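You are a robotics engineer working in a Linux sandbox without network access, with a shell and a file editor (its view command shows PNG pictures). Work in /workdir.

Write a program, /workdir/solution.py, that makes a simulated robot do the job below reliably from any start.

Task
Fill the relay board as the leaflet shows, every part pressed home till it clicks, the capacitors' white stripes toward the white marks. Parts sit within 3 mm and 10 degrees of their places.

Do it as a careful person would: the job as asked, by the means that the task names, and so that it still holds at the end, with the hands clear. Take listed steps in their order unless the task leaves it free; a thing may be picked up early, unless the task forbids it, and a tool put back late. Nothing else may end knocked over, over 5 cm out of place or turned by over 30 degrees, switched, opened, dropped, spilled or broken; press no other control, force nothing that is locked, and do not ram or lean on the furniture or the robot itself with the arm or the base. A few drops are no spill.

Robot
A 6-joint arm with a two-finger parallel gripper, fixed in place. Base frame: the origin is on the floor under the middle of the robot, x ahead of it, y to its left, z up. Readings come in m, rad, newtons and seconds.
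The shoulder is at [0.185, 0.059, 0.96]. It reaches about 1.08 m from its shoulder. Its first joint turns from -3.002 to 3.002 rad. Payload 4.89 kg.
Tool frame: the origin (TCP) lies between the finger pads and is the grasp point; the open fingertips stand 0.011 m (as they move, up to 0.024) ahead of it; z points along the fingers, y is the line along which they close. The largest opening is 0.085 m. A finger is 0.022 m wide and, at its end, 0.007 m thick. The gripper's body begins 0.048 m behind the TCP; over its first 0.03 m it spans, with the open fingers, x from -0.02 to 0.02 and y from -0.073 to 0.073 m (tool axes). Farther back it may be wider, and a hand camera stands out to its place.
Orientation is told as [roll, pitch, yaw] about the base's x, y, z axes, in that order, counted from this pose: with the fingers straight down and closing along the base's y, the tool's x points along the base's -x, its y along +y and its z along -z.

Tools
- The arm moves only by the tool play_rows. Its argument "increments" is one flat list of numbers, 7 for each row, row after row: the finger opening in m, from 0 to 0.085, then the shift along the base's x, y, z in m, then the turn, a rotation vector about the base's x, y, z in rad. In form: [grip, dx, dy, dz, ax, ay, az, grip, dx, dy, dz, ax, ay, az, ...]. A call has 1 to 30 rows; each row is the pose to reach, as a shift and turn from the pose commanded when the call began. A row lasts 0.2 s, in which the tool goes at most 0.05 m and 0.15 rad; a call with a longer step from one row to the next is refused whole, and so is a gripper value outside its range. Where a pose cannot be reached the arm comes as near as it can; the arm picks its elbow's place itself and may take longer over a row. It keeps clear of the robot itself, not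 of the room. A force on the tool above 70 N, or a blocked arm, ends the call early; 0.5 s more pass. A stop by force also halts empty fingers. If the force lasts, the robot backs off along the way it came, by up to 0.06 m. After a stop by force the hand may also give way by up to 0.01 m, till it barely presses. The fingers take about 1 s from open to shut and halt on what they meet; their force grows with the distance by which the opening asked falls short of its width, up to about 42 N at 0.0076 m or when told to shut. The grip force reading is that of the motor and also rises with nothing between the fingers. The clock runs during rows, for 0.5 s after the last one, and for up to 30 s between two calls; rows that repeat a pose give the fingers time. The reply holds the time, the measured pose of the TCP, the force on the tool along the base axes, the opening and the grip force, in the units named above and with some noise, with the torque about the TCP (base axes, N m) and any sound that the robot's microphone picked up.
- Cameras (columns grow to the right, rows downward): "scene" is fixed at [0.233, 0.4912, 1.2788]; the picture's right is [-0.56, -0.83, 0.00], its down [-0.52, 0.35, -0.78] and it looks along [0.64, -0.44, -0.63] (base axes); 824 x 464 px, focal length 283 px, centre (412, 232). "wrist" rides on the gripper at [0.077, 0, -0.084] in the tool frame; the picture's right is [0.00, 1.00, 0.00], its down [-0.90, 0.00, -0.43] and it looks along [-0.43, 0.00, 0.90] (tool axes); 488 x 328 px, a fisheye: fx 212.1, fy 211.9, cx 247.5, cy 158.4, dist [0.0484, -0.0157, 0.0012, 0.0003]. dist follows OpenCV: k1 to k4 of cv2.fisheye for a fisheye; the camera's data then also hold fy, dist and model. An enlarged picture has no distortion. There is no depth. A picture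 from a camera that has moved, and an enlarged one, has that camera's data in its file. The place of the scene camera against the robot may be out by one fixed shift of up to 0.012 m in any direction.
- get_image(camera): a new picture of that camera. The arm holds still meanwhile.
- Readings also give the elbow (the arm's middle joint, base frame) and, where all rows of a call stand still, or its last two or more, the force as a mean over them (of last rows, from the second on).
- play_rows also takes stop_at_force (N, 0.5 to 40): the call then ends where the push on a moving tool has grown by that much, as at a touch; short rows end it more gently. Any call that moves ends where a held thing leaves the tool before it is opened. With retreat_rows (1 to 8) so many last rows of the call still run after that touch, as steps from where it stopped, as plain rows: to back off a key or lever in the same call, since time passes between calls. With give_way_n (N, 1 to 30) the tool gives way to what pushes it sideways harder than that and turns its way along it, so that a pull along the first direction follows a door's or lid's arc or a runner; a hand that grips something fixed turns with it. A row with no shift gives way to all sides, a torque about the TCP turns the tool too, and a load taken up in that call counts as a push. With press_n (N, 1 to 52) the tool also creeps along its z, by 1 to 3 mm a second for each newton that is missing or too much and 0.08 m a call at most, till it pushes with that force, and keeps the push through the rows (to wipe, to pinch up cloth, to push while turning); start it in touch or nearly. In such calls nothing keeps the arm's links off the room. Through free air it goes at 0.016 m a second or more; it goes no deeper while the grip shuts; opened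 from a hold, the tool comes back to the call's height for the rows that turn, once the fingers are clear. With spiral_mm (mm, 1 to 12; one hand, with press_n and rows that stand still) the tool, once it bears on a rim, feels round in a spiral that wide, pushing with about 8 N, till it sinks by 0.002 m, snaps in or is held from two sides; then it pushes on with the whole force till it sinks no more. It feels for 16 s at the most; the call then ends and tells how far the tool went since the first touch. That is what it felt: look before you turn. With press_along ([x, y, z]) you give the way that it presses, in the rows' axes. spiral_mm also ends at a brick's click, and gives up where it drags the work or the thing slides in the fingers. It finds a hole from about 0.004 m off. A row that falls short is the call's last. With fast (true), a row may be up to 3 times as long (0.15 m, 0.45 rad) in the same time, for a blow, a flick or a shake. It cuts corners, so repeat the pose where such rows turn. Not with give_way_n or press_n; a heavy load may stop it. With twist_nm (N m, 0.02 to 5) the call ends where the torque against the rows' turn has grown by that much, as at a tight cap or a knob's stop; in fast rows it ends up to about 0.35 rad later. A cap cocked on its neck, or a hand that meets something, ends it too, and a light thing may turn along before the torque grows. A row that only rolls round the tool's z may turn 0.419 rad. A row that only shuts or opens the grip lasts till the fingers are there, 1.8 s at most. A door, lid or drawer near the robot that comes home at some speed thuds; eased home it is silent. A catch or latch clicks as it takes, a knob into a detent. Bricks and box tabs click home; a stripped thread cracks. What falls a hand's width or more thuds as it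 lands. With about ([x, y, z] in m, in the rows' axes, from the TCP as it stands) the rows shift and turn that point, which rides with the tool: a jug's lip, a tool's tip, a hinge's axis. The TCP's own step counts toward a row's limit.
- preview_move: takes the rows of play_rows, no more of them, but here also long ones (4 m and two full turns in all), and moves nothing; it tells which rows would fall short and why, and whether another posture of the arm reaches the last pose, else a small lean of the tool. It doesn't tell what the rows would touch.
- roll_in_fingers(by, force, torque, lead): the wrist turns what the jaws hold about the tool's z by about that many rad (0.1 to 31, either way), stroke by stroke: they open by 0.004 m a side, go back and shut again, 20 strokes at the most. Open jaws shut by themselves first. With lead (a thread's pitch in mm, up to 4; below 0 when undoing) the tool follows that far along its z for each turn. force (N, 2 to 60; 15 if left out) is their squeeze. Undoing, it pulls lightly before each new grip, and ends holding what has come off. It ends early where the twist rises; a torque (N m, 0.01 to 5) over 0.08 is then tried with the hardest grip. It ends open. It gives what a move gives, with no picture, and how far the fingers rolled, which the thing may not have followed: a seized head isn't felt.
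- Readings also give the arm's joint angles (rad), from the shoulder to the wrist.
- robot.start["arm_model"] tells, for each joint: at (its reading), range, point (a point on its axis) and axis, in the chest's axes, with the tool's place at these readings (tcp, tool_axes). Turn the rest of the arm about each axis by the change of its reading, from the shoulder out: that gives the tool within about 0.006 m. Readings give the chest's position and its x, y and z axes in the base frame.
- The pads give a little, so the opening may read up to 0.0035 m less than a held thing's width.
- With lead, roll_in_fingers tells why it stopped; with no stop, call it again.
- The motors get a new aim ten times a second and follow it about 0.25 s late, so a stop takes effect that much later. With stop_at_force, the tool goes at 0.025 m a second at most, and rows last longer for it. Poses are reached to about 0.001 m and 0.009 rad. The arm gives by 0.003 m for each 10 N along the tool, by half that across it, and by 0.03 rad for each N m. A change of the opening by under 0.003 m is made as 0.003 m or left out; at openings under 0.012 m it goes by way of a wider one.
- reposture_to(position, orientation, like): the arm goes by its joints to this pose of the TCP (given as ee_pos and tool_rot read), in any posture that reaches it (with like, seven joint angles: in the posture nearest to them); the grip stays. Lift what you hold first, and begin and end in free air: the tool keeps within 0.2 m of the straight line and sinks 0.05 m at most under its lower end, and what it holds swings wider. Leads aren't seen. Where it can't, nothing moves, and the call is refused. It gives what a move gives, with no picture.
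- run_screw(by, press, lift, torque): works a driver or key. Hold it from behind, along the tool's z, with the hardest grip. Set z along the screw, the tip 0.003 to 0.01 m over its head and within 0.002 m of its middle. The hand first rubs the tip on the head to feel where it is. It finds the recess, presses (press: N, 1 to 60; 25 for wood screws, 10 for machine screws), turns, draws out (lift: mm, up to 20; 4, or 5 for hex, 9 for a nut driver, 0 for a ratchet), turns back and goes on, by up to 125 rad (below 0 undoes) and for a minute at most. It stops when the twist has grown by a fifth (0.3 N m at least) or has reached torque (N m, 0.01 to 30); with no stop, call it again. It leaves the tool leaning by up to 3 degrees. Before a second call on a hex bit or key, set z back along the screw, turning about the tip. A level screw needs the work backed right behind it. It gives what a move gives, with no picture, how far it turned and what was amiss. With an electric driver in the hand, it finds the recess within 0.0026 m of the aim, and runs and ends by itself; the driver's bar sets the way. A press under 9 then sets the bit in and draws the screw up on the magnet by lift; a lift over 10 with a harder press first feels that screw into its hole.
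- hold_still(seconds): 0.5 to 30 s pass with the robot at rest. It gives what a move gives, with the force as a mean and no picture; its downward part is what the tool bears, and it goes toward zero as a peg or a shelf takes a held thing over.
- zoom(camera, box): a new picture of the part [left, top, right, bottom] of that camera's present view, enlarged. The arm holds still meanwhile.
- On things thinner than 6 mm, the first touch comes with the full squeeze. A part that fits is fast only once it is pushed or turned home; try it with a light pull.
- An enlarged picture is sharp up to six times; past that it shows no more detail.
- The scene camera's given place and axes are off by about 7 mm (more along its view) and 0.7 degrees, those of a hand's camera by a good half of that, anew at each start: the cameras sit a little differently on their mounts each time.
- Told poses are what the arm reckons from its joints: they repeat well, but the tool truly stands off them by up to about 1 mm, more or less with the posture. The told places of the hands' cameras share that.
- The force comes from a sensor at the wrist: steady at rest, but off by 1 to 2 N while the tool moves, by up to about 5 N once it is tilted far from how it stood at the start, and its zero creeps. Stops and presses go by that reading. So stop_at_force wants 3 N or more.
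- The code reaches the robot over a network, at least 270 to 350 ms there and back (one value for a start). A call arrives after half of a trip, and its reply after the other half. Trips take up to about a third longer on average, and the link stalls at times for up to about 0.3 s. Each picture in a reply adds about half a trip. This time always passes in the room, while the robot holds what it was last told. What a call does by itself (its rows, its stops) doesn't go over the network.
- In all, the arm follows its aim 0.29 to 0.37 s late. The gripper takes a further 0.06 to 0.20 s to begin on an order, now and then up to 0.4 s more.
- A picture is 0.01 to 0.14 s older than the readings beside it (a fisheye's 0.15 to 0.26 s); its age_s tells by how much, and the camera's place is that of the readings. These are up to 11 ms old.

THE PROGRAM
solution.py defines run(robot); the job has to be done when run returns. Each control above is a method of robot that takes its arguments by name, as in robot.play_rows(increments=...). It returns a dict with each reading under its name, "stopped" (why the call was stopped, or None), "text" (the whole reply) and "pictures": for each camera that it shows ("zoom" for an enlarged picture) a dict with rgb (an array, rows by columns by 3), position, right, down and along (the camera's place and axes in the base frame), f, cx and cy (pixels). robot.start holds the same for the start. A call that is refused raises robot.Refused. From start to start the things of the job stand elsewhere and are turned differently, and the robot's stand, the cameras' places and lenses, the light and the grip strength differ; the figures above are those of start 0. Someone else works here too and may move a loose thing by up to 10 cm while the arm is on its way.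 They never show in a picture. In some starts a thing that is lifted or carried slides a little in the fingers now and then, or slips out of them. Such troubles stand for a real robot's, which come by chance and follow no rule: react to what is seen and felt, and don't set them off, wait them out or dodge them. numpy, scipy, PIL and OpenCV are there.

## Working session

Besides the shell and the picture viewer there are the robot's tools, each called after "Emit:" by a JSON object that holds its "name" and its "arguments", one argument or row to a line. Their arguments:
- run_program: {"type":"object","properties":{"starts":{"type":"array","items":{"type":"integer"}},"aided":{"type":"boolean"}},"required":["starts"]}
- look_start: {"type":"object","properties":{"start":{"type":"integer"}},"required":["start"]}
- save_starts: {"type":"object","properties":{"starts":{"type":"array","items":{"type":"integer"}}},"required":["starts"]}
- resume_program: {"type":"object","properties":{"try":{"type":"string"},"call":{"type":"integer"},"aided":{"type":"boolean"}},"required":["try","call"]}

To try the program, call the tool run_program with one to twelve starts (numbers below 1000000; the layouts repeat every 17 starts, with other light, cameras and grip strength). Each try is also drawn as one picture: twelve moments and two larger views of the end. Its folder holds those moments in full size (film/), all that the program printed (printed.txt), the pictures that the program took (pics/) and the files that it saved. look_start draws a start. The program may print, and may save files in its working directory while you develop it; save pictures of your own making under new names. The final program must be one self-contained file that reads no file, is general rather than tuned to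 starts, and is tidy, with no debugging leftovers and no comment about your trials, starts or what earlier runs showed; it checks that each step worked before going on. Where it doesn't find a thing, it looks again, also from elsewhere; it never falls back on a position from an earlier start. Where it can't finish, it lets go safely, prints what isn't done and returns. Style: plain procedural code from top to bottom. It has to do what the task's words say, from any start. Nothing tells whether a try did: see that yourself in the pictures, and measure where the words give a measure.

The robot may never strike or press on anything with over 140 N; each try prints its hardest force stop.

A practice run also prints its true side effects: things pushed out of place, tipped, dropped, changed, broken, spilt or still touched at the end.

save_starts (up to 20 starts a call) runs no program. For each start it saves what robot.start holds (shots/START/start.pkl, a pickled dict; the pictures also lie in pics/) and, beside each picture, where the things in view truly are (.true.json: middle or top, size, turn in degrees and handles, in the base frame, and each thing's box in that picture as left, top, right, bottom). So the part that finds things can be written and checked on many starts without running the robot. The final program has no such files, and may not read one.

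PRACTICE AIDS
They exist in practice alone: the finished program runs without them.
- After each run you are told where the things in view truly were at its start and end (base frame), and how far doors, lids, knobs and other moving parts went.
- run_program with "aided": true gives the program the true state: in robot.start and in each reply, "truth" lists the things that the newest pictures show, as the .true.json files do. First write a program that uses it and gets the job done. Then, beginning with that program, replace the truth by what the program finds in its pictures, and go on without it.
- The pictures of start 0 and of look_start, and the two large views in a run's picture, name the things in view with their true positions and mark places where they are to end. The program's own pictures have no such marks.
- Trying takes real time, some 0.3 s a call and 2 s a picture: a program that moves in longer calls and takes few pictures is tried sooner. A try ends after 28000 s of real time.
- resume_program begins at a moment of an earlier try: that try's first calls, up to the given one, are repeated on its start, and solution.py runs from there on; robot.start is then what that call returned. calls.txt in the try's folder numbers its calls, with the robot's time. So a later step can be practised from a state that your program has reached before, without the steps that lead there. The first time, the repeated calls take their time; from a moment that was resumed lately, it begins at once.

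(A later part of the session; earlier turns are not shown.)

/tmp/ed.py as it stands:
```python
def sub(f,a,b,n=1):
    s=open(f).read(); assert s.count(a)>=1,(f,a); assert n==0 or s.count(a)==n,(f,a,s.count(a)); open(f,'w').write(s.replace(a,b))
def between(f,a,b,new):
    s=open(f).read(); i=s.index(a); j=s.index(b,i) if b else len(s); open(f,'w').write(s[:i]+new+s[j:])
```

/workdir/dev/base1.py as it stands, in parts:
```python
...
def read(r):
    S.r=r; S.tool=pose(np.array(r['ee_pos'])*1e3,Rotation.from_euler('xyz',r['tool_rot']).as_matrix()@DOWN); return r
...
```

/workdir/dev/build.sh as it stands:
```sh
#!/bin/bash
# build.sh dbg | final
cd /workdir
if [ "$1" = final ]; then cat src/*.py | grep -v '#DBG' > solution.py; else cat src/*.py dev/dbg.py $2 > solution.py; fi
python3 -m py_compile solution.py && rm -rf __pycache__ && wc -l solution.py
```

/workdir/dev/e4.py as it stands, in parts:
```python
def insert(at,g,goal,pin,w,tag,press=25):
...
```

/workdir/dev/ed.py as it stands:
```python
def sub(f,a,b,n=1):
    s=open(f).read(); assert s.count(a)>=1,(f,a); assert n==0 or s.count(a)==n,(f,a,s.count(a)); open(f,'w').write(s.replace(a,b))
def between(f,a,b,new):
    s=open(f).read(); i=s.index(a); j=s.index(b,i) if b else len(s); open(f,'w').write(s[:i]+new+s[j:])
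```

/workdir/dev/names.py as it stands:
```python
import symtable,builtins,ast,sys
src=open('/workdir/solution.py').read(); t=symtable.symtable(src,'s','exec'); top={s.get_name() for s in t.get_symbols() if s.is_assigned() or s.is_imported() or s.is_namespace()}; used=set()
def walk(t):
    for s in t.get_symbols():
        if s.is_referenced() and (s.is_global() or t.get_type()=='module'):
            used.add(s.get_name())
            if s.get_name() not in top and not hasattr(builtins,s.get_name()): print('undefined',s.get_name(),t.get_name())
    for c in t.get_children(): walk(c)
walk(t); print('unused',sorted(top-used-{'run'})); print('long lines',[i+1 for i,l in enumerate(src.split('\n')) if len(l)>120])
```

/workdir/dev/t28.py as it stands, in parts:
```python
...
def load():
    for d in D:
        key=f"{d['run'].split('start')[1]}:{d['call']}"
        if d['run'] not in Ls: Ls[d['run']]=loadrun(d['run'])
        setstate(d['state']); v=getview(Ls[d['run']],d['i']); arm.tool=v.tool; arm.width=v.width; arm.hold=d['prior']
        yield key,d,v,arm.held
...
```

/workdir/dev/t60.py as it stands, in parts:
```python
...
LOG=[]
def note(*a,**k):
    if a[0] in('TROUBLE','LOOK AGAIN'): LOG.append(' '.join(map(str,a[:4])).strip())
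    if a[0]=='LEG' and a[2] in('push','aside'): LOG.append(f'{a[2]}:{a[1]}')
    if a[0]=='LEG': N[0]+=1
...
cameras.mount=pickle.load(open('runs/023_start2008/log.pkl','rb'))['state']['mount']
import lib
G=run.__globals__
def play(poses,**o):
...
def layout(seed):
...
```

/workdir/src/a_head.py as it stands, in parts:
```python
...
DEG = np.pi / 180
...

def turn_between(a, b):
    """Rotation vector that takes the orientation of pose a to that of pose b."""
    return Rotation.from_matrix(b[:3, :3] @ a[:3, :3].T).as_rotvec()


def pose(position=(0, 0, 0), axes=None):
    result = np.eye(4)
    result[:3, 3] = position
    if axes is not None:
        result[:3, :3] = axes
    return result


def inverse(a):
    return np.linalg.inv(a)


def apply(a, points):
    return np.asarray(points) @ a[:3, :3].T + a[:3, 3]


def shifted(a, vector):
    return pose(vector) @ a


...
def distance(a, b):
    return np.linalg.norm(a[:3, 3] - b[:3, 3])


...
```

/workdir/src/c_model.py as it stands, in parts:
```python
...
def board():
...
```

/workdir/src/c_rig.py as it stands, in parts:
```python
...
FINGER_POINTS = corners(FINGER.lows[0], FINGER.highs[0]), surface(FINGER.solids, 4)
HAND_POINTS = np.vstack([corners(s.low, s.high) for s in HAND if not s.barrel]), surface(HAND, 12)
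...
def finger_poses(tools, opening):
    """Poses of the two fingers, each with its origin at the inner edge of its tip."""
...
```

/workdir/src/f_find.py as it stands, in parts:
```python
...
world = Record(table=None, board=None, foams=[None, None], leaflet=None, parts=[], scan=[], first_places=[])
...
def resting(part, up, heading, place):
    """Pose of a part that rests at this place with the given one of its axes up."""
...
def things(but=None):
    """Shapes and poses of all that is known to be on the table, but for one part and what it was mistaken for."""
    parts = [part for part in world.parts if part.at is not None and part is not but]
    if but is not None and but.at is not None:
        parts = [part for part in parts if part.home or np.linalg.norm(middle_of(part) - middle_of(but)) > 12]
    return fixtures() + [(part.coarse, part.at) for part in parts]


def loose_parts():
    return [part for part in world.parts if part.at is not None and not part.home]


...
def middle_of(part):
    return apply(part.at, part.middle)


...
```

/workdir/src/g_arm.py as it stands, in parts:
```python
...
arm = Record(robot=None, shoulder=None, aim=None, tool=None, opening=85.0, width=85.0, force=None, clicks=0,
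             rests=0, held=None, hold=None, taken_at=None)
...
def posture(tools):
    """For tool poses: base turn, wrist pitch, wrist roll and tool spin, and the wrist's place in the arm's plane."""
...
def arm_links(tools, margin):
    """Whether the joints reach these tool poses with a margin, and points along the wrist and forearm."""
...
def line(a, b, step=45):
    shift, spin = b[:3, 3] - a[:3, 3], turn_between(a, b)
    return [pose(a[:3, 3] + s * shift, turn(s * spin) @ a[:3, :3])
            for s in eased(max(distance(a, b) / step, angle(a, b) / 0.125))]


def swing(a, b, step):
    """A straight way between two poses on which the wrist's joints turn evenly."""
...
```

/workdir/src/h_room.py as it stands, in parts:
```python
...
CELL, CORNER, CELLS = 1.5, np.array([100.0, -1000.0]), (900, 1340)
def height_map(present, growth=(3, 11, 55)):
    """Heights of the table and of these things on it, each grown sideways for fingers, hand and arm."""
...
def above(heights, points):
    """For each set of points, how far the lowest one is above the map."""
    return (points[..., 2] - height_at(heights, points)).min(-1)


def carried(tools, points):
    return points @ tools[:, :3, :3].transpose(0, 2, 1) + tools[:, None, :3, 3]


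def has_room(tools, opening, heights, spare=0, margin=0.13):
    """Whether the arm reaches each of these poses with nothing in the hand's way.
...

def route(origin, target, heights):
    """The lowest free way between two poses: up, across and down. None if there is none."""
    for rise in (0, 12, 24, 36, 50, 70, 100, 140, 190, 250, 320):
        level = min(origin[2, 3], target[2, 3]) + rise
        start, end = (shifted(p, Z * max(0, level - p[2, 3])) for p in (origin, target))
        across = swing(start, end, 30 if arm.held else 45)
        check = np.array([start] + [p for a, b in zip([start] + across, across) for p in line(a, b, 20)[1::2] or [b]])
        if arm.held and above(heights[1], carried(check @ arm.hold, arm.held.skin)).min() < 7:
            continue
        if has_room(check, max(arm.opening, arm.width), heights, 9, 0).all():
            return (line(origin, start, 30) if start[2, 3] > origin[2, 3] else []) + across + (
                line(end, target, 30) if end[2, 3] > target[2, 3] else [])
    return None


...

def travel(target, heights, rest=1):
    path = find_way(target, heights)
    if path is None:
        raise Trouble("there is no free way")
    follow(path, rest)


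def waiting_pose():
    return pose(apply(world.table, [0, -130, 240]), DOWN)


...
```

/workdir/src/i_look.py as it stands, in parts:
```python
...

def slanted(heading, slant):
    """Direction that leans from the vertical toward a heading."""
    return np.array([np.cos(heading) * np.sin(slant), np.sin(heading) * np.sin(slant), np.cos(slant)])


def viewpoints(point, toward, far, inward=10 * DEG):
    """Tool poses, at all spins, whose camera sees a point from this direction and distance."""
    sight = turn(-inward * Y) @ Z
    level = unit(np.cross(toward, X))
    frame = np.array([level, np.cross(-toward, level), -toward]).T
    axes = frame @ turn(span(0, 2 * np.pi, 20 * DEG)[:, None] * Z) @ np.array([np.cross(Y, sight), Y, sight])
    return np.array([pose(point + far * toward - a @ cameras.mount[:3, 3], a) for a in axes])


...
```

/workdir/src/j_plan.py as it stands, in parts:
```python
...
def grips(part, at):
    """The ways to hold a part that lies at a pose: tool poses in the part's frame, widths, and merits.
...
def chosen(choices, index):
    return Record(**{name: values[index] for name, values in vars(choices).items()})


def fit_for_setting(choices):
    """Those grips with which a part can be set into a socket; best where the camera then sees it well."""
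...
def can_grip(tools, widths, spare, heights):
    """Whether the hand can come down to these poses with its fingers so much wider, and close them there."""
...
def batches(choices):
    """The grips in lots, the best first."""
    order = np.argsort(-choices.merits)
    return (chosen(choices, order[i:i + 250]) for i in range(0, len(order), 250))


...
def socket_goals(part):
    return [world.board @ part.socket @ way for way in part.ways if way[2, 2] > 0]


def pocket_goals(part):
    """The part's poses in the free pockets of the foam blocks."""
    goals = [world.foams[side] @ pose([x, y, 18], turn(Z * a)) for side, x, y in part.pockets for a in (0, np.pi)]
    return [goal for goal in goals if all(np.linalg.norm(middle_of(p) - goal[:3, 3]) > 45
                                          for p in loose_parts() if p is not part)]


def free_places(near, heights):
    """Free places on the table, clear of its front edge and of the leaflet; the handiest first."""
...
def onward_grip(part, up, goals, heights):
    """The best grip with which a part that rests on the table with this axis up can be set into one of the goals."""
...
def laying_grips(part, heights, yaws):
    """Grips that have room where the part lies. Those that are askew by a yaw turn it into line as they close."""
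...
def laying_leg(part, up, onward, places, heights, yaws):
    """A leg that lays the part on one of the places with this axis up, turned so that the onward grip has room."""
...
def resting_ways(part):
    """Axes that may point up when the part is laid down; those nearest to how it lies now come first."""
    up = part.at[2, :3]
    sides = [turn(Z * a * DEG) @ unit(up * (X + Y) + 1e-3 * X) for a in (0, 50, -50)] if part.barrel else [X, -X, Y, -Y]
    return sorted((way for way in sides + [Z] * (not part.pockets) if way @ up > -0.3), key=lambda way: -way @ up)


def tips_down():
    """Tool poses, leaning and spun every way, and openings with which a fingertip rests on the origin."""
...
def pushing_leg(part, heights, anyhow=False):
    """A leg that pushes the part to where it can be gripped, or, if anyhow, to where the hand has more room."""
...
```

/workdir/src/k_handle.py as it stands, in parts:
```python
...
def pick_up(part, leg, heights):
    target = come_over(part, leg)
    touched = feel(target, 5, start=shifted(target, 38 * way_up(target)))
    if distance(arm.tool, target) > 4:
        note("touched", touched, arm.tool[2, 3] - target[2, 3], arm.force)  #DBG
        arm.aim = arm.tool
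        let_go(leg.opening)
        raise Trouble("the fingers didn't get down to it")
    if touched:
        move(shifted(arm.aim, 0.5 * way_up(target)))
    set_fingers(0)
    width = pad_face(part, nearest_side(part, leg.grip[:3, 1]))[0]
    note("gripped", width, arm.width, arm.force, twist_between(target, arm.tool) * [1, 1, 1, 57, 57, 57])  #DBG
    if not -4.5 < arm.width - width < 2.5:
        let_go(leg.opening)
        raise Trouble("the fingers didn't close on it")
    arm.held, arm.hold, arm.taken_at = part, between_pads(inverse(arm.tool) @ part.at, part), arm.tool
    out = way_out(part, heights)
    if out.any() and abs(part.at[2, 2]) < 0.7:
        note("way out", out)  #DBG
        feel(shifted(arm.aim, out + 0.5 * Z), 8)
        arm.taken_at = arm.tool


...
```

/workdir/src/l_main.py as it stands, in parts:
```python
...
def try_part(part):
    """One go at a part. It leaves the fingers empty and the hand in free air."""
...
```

```bash
cd /workdir && export OMP_NUM_THREADS=1 OPENBLAS_NUM_THREADS=1; cp -r src old/src_023; cat > dev/e_tmp.py <<'EOF'
exec(open('/workdir/dev/ed.py').read())
f='src/h_room.py'
between(f,'def route(origin','def travel(','''def lifted(tool, level):
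    """A pose raised to a level, and drawn toward the robot as far as its reach demands."""
    tool = shifted(tool, Z * max(0, level - tool[2, 3]))
    angles, out, up = posture(tool)
    return shifted(tool, slanted(angles[0], np.pi / 2) * min(0, np.sqrt(max(812 ** 2 - up ** 2, 0)) - out))


def route(origin, target, heights, spare):
    """The lowest free way between two poses: up, across and down. None if there is none."""
    for rise in (0, 12, 24, 36, 50, 70, 100, 140, 190, 250, 320):
        start, end = (lifted(p, min(origin[2, 3], target[2, 3]) + rise) for p in (origin, target))
        across = swing(start, end, 30 if arm.held and spare else 45 if spare else 15)
        check = np.array([start] + [p for a, b in zip([start] + across, across) for p in line(a, b, 20)[1::2] or [b]])
        if arm.held and above(heights[bool(spare)], carried(check @ arm.hold, arm.held.skin)).min() < 7:
            continue
        if has_room(check, max(arm.opening, arm.width), heights, spare, 0).all():
            return (line(origin, start, 30) if distance(origin, start) else []) + across + (
                line(end, target, 30) if distance(end, target) else [])
    return None


def halfway(tool, heights):
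    """A stop, leaning like this pose, that has free ways to it and to the waiting pose; and the room to spare."""
    home, inward = waiting_pose(), posture(tool)[0][0] + np.pi
    places = [(tool + home)[:3, 3] / 2 * (X + Y) + home[2, 3] * Z]
    places += [np.r_[tool[:2, 3], home[2, 3] - lower] + 130 * slanted(inward + turned * DEG, np.pi / 2)
               for turned in (0, 45, -45, 90, -90, 180) for lower in (100, 0)]
    for spare in (9, 0):
        for stop in (pose(place, tool[:3, :3]) for place in places):
            if route(tool, stop, heights, spare) and route(stop, home, heights, 9):
                return stop, spare
    return home, 9


def find_way(target, heights):
    """A free way from where the arm is: direct if there is one, else by way of stops. None if there is none."""
    direct = route(arm.aim, target, heights, 9)
    if direct:
        return direct
    (first, leaving), (last, arriving) = halfway(arm.aim, heights), halfway(target, heights)
    for stops in ([first], [last], [first, last], [first, waiting_pose(), last]):
        spares = [leaving] + [9] * (len(stops) - 1) + [arriving]
        pieces = [route(a, b, heights, spare) for a, b, spare in zip([arm.aim] + stops, stops + [target], spares)]
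        if all(pieces):
            return sum(pieces, [])
    return None


''')
s=open('src/i_look.py').read(); i=s.index('def slanted('); j=s.index('def viewpoints('); fn=s[i:j]
open('src/i_look.py','w').write(s[:i]+s[j:])
sub('src/a_head.py','def turn_between(',fn+'def turn_between(')
sub('src/k_handle.py','arm.width - width < 2.5','arm.width - width < 3')
EOF
python3 dev/e_tmp.py; cat > dev/t62.py <<'EOF'
from t60 import *
for seed in map(int,sys.argv[1:]):
    layout(seed); arm.aim,target,heights,arm.hold,arm.opening,arm.width,h,ps=pickle.load(open(f'v/nw{seed}.pkl','rb'))
    for p,(a,hm) in zip(world.parts,ps): p.at,p.home=a,hm
    arm.held=None if h is None else world.parts[h]; t0=time.time(); w=find_way(target,heights)
    print(seed,w and len(w),f'{time.time()-t0:.1f}s',bool(route(arm.aim,target,heights,9)),[(s[:3,3].round(),k) for s,k in (halfway(arm.aim,heights),halfway(target,heights))])
EOF
python3 dev/t62.py 36 44 47 69 70
```

```text
36 38 0.1s True [(array([694., 133., 980.]), 9), (array([588.,  97., 980.]), 9)]
44 17 0.0s True [(array([786., -46., 980.]), 9), (array([804., -42., 980.]), 9)]
47 34 0.1s True [(array([802., -71., 979.]), 9), (array([655.,  53., 979.]), 9)]
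69 45 0.1s True [(array([798., -51., 980.]), 9), (array([607.,  49., 980.]), 9)]
70 44 0.1s True [(array([662., -56., 980.]), 9), (array([647., -58., 980.]), 9)]
```

```bash
cd /workdir && export OMP_NUM_THREADS=1 OPENBLAS_NUM_THREADS=1; cat > dev/e_tmp.py <<'EOF'
exec(open('/workdir/dev/ed.py').read())
f='src/h_room.py'
between(f,'def lifted(','def halfway(','''def column(tool, level):
    """Poses from this one up to a level, drawn toward the robot where the arm would be too short for them."""
    tools = np.array(line(tool, shifted(tool, Z * max(0, level - tool[2, 3])), 30))
    angles, out, up = posture(tools)
    excess = np.maximum(out - np.sqrt(np.maximum(812 ** 2 - up ** 2, 0)), 0)
    tools[:, :3, 3] -= (excess * slanted(angles[:, 0], np.full(len(tools), np.pi / 2))).T
    return list(tools), list(tools[excess > 4])


def route(origin, target, heights, spare):
    """The lowest free way between two poses: up, across and down. None if there is none."""
    for rise in (0, 12, 24, 36, 50, 70, 100, 140, 190, 250, 320):
        (up, bent_up), (down, bent_down) = (column(p, min(origin[2, 3], target[2, 3]) + rise) for p in (origin, target))
        across = swing(up[-1], down[-1], 30 if arm.held and spare else 45 if spare else 15)
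        check = [p for a, b in zip(up[-1:] + across, across) for p in line(a, b, 20)[1::2] or [b]]
        check = np.array(bent_up + up[-1:] + check + bent_down)
        if arm.held and above(heights[bool(spare)], carried(check @ arm.hold, arm.held.skin)).min() < 7:
            continue
        if has_room(check, max(arm.opening, arm.width), heights, spare, 0).all():
            return up + across + down[-2::-1] + [target]
    return None


''')
sub(f,"                return stop, spare\n    return home, 9","                note('halfway', spare, [np.allclose(p, stop[:3, 3]) for p in places].index(True))  #DBG\n                return stop, spare\n    note('halfway', 'none', 0)  #DBG\n    return home, 9")
EOF
python3 dev/e_tmp.py; python3 dev/t62.py 36 44 47 69 70
python3 - <<'EOF'
s=open('/workdir/dev/t60.py').read()
s=s.replace("if a[0] in('TROUBLE','LOOK AGAIN'): LOG","if a[0]=='halfway' and a[1:]!=(9,0): LOG.append(f'hw{a[1]}/{a[2]}<'+[f.name for f in traceback.extract_stack()][-5 if traceback.extract_stack()[-3].name=='<genexpr>' else -4])\n    if a[0] in('TROUBLE','LOOK AGAIN','reposture'): LOG")
s=s.replace("import lib\n","class _R:\n    Refused=KeyError; start={'joint angles':[]}\n    def reposture_to(s,**k): return dict(ee_pos=waiting_pose()[:3,3]/1000,tool_rot=[0,0,0],gripper_width=arm.width/1000,wrist_force=[0,0,0])\narm.robot=_R()\n")
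open('/workdir/dev/t60.py','w').write(s)
EOF
cat > dev/t63.py <<'EOF'
from t60 import *
seed=int(sys.argv[1]); name=sys.argv[2]; layout(seed); arm.aim=arm.tool=waiting_pose(); arm.held=None; arm.opening=arm.width=85.
for p in world.parts:
    if p.name==name: break
    p.at,p.home=world.board@p.socket,True
B=inverse(world.board); print('board',world.board[:2,3],'foam',[(apply(B,f[:3,3])[:2].round(),round(np.arctan2((B@f)[1,0],(B@f)[0,0])/DEG)) for f in world.foams],[(q.name,apply(B,middle_of(q))[:2].round()) for q in loose_parts()])
_t=take_leg
def take2(part,leg,h):
    print(leg.kind,apply(B,middle_of(part)).round(),'->',apply(B@leg.goal,part.middle).round(),'zaxis',(B@part.at)[:3,2],'r',np.hypot(*(middle_of(part)[:2]-[60,0])).round(),flush=True); _t(part,leg,h)
G['take_leg']=take2; try_part(p); print(p.home,LOG)
EOF
python3 dev/t63.py 72 "3-way plug"
```

```text
36 38 0.1s True [(array([694., 133., 980.]), 9), (array([588.,  97., 980.]), 9)]
44 17 0.0s True [(array([786., -46., 980.]), 9), (array([804., -42., 980.]), 9)]
47 34 0.1s True [(array([802., -71., 979.]), 9), (array([655.,  53., 979.]), 9)]
69 45 0.1s True [(array([798., -51., 980.]), 9), (array([607.,  49., 980.]), 9)]
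70 44 0.1s True [(array([662., -56., 980.]), 9), (array([647., -58., 980.]), 9)]
board [750.16  79.42] foam [(array([-290.,   10.]), 0), (array([267.,  17.]), -12)] [('3-way plug', array([ 63., 143.])), ('4-way plug', array([162., 147.]))]
push [ 63. 143.   8.] -> [ 97. 133.   8.] zaxis [-0.74 -0.67  0.03] r 833.0
push [ 97. 133.   8.] -> [ 62. 134.   8.] zaxis [-0.74 -0.67  0.03] r 824.0
push [ 62. 134.   8.] -> [ 97. 133.   8.] zaxis [-0.74 -0.67  0.03] r 824.0
push [ 97. 133.   8.] -> [ 57. 134.   8.] zaxis [-0.74 -0.67  0.03] r 824.0
push [ 57. 134.   8.] -> [ 97. 133.   8.] zaxis [-0.74 -0.67  0.03] r 824.0
push [ 97. 133.   8.] -> [ 57. 134.   8.] zaxis [-0.74 -0.67  0.03] r 824.0
push [ 57. 134.   8.] -> [ 97. 133.   8.] zaxis [-0.74 -0.67  0.03] r 824.0
False ['push:3-way plug', 'push:3-way plug', 'push:3-way plug', 'push:3-way plug', 'push:3-way plug', 'push:3-way plug', 'push:3-way plug', 'TROUBLE 3-way plug no way to its socket was found']
```

```bash
cd /workdir && export OMP_NUM_THREADS=1 OPENBLAS_NUM_THREADS=1; cat > dev/t64.py <<'EOF'
from t60 import *
seed=int(sys.argv[1]); name=sys.argv[2]; layout(seed); arm.aim=arm.tool=waiting_pose(); arm.held=None; arm.opening=arm.width=85.
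for p in world.parts:
    if p.name==name: break
    p.at,p.home=world.board@p.socket,True
B=inverse(world.board); print('leaflet',apply(B,world.leaflet[:3,3]).round(),(B@world.leaflet)[:2,0])
H=height_map(things(but=p))
for k in range(2):
    ch=grips(p,p.at)
    for spare in (12,6):
        ok=can_grip(p.at@ch.tools,ch.widths,spare,H); t=(B@p.at@ch.tools[ok]); print(k,spare,ok.sum(),'of',len(ok),'widths',np.unique(ch.widths[ok].round()),'lean',np.unique(np.round(np.arccos(-t[:,2,2])/DEG)))
    places=free_places(middle_of(p),H); print(' places',[apply(B,q)[:2].round().tolist() for q in places[:6]],len(places))
    for up in resting_ways(p):
        for kind,goals in (('socket',socket_goals(p)),('pocket',pocket_goals(p))):
            on=onward_grip(p,up,goals,H); print('  ',up,kind,on and round(np.arccos(-on.tools[2,2])/DEG), on and bool(laying_leg(p,up,on,places,H,(0,))))
        print('   any',bool(laying_leg(p,up,None,places,H,(0,))))
    leg=pushing_leg(p,H); p.at=leg.goal
EOF
python3 dev/t64.py 72 "3-way plug"
```

```text
leaflet [ -0. 188.   5.] [ 1. -0.]
0 12 398 of 4966 widths [25. 26.] lean [ 2.  3.  4.  7.  9. 12. 13. 15. 17. 18. 23. 30.]
0 6 416 of 4966 widths [25. 26.] lean [ 2.  3.  4.  7.  9. 12. 13. 15. 17. 18. 23. 30.]
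 places [[240.0, 140.0], [280.0, 140.0], [-200.0, 120.0], [200.0, -100.0], [40.0, -160.0], [80.0, -160.0]] 58
   [-0. -1. -0.] socket 40 False
   [-0. -1. -0.] pocket 35 False
   any True
   [1. 0. 0.] socket 35 False
   [1. 0. 0.] pocket 50 False
   any False
   [-1. -0. -0.] socket 35 False
   [-1. -0. -0.] pocket 50 False
   any False
1 12 293 of 4966 widths [25. 26.] lean [ 2.  3.  4.  7.  9. 12. 13. 15. 17. 18. 22. 27.]
1 6 356 of 4966 widths [25. 26.] lean [ 2.  3.  4.  7.  9. 12. 13. 15. 17. 18. 22. 27.]
 places [[240.0, 140.0], [280.0, 140.0], [200.0, -100.0], [320.0, 120.0], [60.0, -160.0], [100.0, -160.0]] 57
   [-0. -1. -0.] socket 40 False
   [-0. -1. -0.] pocket 35 False
   any True
   [1. 0. 0.] socket 35 False
   [1. 0. 0.] pocket 50 False
   any False
   [-1. -0. -0.] socket 35 False
   [-1. -0. -0.] pocket 50 False
   any False
```

```bash
cd /workdir && export OMP_NUM_THREADS=1 OPENBLAS_NUM_THREADS=1; sed -i '/^for k in range(2):/,$d' dev/t64.py; cat >> dev/t64.py <<'EOF'
places=free_places(middle_of(p),H); up=resting_ways(p)[0]; on=onward_grip(p,up,socket_goals(p),H)
bs=[b for at,b in laying_grips(p,H,(0,))]; print([len(b.tools) for b in bs])
for place in places[:10]:
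    rests=np.array([resting(p,up,h*DEG,place) for h in range(0,360,15)])
    good=can_grip(rests@on.tools,np.full(len(rests),on.widths),16,H)
    now=[max(can_grip(r@b.tools,b.widths,7,H).any() for b in bs) for r in rests]
    print(apply(B,place)[:2].round(),''.join('x' if g else '.' for g in good),''.join('x' if g else '.' for g in now))
EOF
python3 dev/t64.py 72 "3-way plug"
```

```text
leaflet [ -0. 188.   5.] [ 1. -0.]
[5, 21, 16, 24, 17, 32, 26, 32, 28, 39, 41, 35, 27, 28, 10, 15, 11, 5, 4]
[240. 140.] ........................ xxxxxxxxxxxxxxxxxxxxxxxx
[280. 140.] ........................ xxxxxxxxxxxxxxxxxxxxxxxx
[-200.  120.] ........................ xxxxxxxxxxxxxxxxxxxxxxxx
[ 200. -100.] ........................ xxxxxxxxxxxxxxxxxxxxxxxx
[  40. -160.] ........................ xxxxxxxxxxxxxxxxxxxxxxxx
[  80. -160.] ........................ xxxxxxxxxxxxxxxxxxxxxxxx
[  -0. -160.] ........................ xxxxxxxxxxxxxxxxxxxxxxxx
[320. 120.] ........................ xxxxxxxxxxxxxxxxxxxxxxxx
[ 120. -160.] ........................ xxxxxxxxxxxxxxxxxxxxxxxx
[ -40. -160.] ........................ xxxxxxxxxxxxxxxxxxxxxxxx
```

```bash
cd /workdir && export OMP_NUM_THREADS=1 OPENBLAS_NUM_THREADS=1; sed -i '/^bs=/,$d' dev/t64.py; cat >> dev/t64.py <<'EOF'
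r=resting(p,up,0,places[4]); t=(r@on.tools)[None]; z0=world.table[2,3]; print(on.tools.round(2),on.widths,z0,np.unique(H[0])[:2])
for w in (on.widths,on.widths+16): print([carried(f,P)[...,2].min()-z0 for f in finger_poses(t,np.array([w])) for P in FINGER_POINTS])
print([carried(t,P)[...,2].min()-z0 for P in HAND_POINTS],arm_links(t,0.13)[1][0,:,2]-z0)
EOF
python3 dev/t64.py 72 "3-way plug"
```

```text
leaflet [ -0. 188.   5.] [ 1. -0.]
[[ -0.     1.     0.     0.  ]
 [  0.77   0.     0.64 -18.58]
 [  0.64   0.    -0.77  26.92]
 [  0.     0.     0.     1.  ]] 24.66 741.1531603305997 [741.15 741.17]
[np.float64(2.434867535753824), np.float64(2.434867535753824), np.float64(2.434867535753824), np.float64(2.434867535753824)]
[np.float64(3.404715687741259), np.float64(3.404715687741259), np.float64(3.404715687741259), np.float64(3.404715687741259)]
[np.float64(-1.8957295159773366), np.float64(-1.8957295159773366)] [234.37 234.37 234.37 310.57 386.78]
```

```bash
cd /workdir && export OMP_NUM_THREADS=1 OPENBLAS_NUM_THREADS=1; cat > dev/e_tmp.py <<'EOF'
exec(open('/workdir/dev/ed.py').read())
f='src/j_plan.py'
between(f,'    level = resting(part, up, 0, world.table[:3, 3])\n','        good = np.any([can_grip(goal @ batch.tools, batch.widths, 7, heights) for goal in goals], 0)','''    level = resting(part, up, 0, 0 * Z)
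    choices = fit_for_setting(grips(part, level))
    clear = carried(level @ choices.tools, HAND_POINTS[0])[..., 2].min(1) > 7
    for finger in finger_poses(level @ choices.tools, choices.widths):
        clear &= carried(finger, FINGER_POINTS[0])[..., 2].min(1) > 1.5
    for batch in batches(chosen(choices, clear)):
''')
EOF
python3 dev/e_tmp.py; sed -n '/^def onward_grip/,/^def laying_grips/p' src/j_plan.py; python3 dev/t63.py 72 "3-way plug"
(timeout 3400 python3 dev/t60.py 30 110 > v/t60a.txt 2>&1 &  timeout 3400 python3 dev/t60.py 110 190 > v/t60b.txt 2>&1; wait); cat v/t60a.txt v/t60b.txt | grep -v 'legs [0-9]*s *$'| cut -c1-300; cat v/t60a.txt v/t60b.txt | grep -c legs
```

```text
def onward_grip(part, up, goals, heights):
    """The best grip with which a part that rests on the table with this axis up can be set into one of the goals."""
    level = resting(part, up, 0, 0 * Z)
    choices = fit_for_setting(grips(part, level))
    clear = carried(level @ choices.tools, HAND_POINTS[0])[..., 2].min(1) > 7
    for finger in finger_poses(level @ choices.tools, choices.widths):
        clear &= carried(finger, FINGER_POINTS[0])[..., 2].min(1) > 1.5
    for batch in batches(chosen(choices, clear)):
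        good = np.any([can_grip(goal @ batch.tools, batch.widths, 7, heights) for goal in goals], 0)
        if good.any():
            return chosen(batch, good.argmax())
    return None


def laying_grips(part, heights, yaws):
board [750.16  79.42] foam [(array([-290.,   10.]), 0), (array([267.,  17.]), -12)] [('3-way plug', array([ 63., 143.])), ('4-way plug', array([162., 147.]))]
table [ 63. 143.   8.] -> [ 200. -100.    8.] zaxis [-0.74 -0.67  0.03] r 833.0
socket [ 200. -100.    8.] -> [-68. -66.  35.] zaxis [-0.5  -0.87 -0.  ] r 603.0
True []
Still running in the background as job /tmp/bash_jobs.1000/e37d8b42c2ba (pid 18435).
```

```bash
tail -n +21 /tmp/bash_jobs.1000/e37d8b42c2ba/stdout
```

```text
40 w9 [750.  30.] 28 legs 31s push:2-way plug 
45 w15 [700.  30.] 26 legs 33s aside:green fuse; aside:fuse cover; push:yellow fuse 
56 w6 [750. 130.] 27 legs 39s TROUBLE fuse cover there is no room for a grip LEFT fuse cover@[1068.  414.]r1090
76 w9 [650. -70.] 26 legs 26s push:2-way plug 
84 w11 [750. -70.] 26 legs 23s push:3-way plug 
94 w0 [750. -70.] 29 legs 47s aside:2-way plug; push:red knob 
103 w9 [750.  30.] 27 legs 28s push:2-way plug 
106 w9 [650. -20.] 27 legs 27s push:2-way plug 
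109 w9 [700.  80.] 28 legs 32s push:2-way plug 
110 w10 [650.  80.] 24 legs 20s hw9/3<travel 
118 w6 [650.  80.] 29 legs 21s hw9/3<travel 
120 w5 [750.  80.] 20 legs 69s aside:fuse cover; TROUBLE yellow fuse there is no room for a grip LEFT yellow fuse@[1037.  343.]r1036 fuse cover@[885. 345.]r894
123 w0 [650.  80.] 25 legs 19s hw9/3<travel 
129 w9 [650. -20.] 23 legs 27s push:2-way plug 
134 w13 [650. 130.] 27 legs 36s aside:fuse cover 
141 w6 [750.  30.] 29 legs 103s TROUBLE fuse cover there is no room for a grip LEFT fuse cover@[1047.  290.]r1029
147 w0 [650. -20.] 26 legs 27s hwnone/0<travel; TROUBLE red knob there is no free way; hw0/3<travel 
162 w9 [650.  80.] 28 legs 29s push:2-way plug 
164 w9 [650. -70.] 26 legs 27s push:2-way plug 
165 w9 [600.  80.] 27 legs 27s push:2-way plug 
170 w13 [650.  80.] 26 legs 24s push:red fuse 
172 w5 [750.  30.] 26 legs 68s aside:fuse cover; TROUBLE yellow fuse there is no room for a grip LEFT yellow fuse@[1054.  289.]r1035 fuse cover@[902. 269.]r884
178 w9 [750. -70.] 27 legs 24s push:2-way plug 
180 w4 [700.  80.] 25 legs 21s push:fuse cover 
184 w6 [650.  80.] 26 legs 21s push:fuse cover 
187 w9 [750.  80.] 30 legs 29s push:2-way plug 
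160
```

```bash
cd /workdir && export OMP_NUM_THREADS=1 OPENBLAS_NUM_THREADS=1; cat > dev/t65.py <<'EOF'
from t60 import *
ims=[]
for seed,name in ((120,'yellow fuse'),(172,'yellow fuse'),(141,'fuse cover')):
    layout(seed); arm.aim=arm.tool=waiting_pose(); arm.held=None; arm.opening=arm.width=85.
    for p in world.parts:
        if p.name==name: break
        p.at,p.home=world.board@p.socket,True
    if name!='fuse cover': world.parts[8].at=None
    H=height_map(things(but=p)); W=height_map(things()); hands=tips_down(); over=middle_of(p)+4*Z
    im=cv2.applyColorMap(np.clip((W[0]-735)*3,0,255).astype(np.uint8),cv2.COLORMAP_JET); m=middle_of(p)
    for dx in range(-60,61,15):
      row=''
      for dy in range(-60,61,15):
        q=np.r_[m[:2]+[-dx,-dy],world.table[2,3]+3]; n=has_room(pose(q)@hands.tools[::3],hands.widths[::3],H,0,0.05).sum(); row+=f'{n:4d}'
      print(row)
    c=((m[:2]-CORNER)/CELL).astype(int); ims.append(cv2.resize(im[c[0]-170:c[0]+80,c[1]-125:c[1]+125][::-1,::-1],(400,400)))
    ch=grips(p,p.at); print(seed,m,'z',p.at[:3,2],'x',p.at[:3,0],'reach',arm_links(p.at@ch.tools,0.13)[0].sum(),arm_links(p.at@ch.tools,0.05)[0].sum(),len(ch.tools))
cv2.imwrite('v/a.png',np.hstack(ims))
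EOF
python3 dev/t65.py
```

```text
   0   0   0   0   0   0   0   0   0
   0   0   0   0   0   0   0   0   0
   0   0   0   0   0   0   0   0   0
   0   7   3   3   0   0   0   0   0
  42  61  37  18   8   4   1   0   0
 127 113 102  67  38  16  15   0   0
 250 240 180 124 107  79  24   0   0
 370 316 287 249 204 150  40   0   0
 492 470 410 375 337 282 127   0   0
120 [1037.36  343.13  744.92] z [ 0.83 -0.55 -0.  ] x [ 0. -0.  1.] reach 150 150 3978
   0   0   0   0   0   0   0   0   0
   0   0   0   0   0   0   0   0   0
   0   0   0   0   0   0   0   0   0
  11   8   6   3   0   0   0   0   0
  77  43  34  20   3   0   0   0   0
 139 111  91  47  10  11   2   0   0
 262 211 145 112  78  42   8   0   0
 363 328 244 195 133  90  20   0   0
 486 407 336 297 271 189  29   0   0
172 [1053.5   289.34  744.92] z [-1.  0. -0.] x [-0. -0.  1.] reach 416 439 3978
   0   0   0   0   0   0   0   0   0
   0   0   0   0   0   0   0   0   0
   0   0   0   0   0   0   0   0   0
  36  26  22   6   2   0   0   0   0
 104  75  67  37   8   0   0   0   0
 191 171 139  65  45  28   6   0   0
 314 252 222 161 109  68  12   0   0
 436 377 287 235 180 154  42   0   0
 533 478 397 394 343 259  61   0   0
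141 [1047.38  289.98  758.4 ] z [-0. -0.  1.] x [0.02 1.   0.  ] reach 0 0 1392
```

```bash
cd /workdir && export OMP_NUM_THREADS=1 OPENBLAS_NUM_THREADS=1; python3 dev/t61.py 147; python3 - <<'EOF'
import sys; sys.path.insert(0,'dev'); sys.argv=['x']
from t60 import *
layout(147); arm.aim,target,heights,arm.hold,arm.opening,arm.width,h,ps=pickle.load(open('v/nw147.pkl','rb'))
B=inverse(world.board); print(apply(B,arm.aim[:3,3]),apply(B,target[:3,3]),apply(B,world.leaflet[:3,3]),(B@world.leaflet)[:2,0],arm.opening)
for t in (arm.aim,target):
  for d in (0,20,50,100,140):
    T=shifted(t,d*Z)[None]; ok,links=arm_links(T,0); print(d,ok,above(heights[2],links),[above(heights[k],carried(f,FINGER_POINTS[1])).round() for f in finger_poses(T,arm.opening) for k in (0,1)],above(heights[1],carried(T,HAND_POINTS[1])))
EOF
```

```text
147
 no way in ['pick_up', 'pick_up', 'come_over'] held None socket
   from [ 941. -310.  846.] lean 35 ang [-0.59 -0.46  0.43 -0.49] r [718.] room [(0, 1, 1), (12, 1, 1), (24, 1, 1), (36, 1, 1), (50, 1, 1), (70, 1, 1), (100, 1, 1), (140, 1, 1)] skin None
   to [ 973. -265.  812.] lean 45 ang [-0.61  0.03  0.78 -1.51] r [806.] room [(0, 1, 0), (12, 1, 0), (24, 1, 0), (36, 1, 0), (50, 1, 0), (70, 1, 0), (100, 0, 0), (140, 0, 0)] skin None
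[290.06 292.27 105.33] [245.14 324.24  71.5 ] [ -0.89 188.15   5.26] [1. 0.] 32.5
0 [ True] [218.35] [array([52.]), array([52.]), array([31.]), array([31.])] [61.79]
20 [ True] [238.35] [array([72.]), array([72.]), array([51.]), array([51.])] [81.79]
50 [ True] [268.35] [array([102.]), array([102.]), array([81.]), array([81.])] [111.79]
100 [ True] [318.35] [array([152.]), array([152.]), array([131.]), array([131.])] [161.79]
140 [ True] [358.35] [array([192.]), array([192.]), array([171.]), array([171.])] [201.79]
0 [ True] [205.93] [array([7.]), array([7.]), array([6.]), array([-192.])] [47.79]
20 [ True] [225.93] [array([27.]), array([27.]), array([26.]), array([-172.])] [67.79]
50 [ True] [255.93] [array([57.]), array([57.]), array([56.]), array([-142.])] [97.79]
100 [False] [290.33] [array([107.]), array([107.]), array([106.]), array([-92.])] [147.79]
140 [False] [309.66] [array([147.]), array([147.]), array([146.]), array([-52.])] [187.79]
```

```bash
cd /workdir && dev/build.sh final && python3 dev/names.py; awk 'length>120' solution.py | head; dev/build.sh dbg
```

```text
1974 solution.py
unused []
long lines []
2044 solution.py
```

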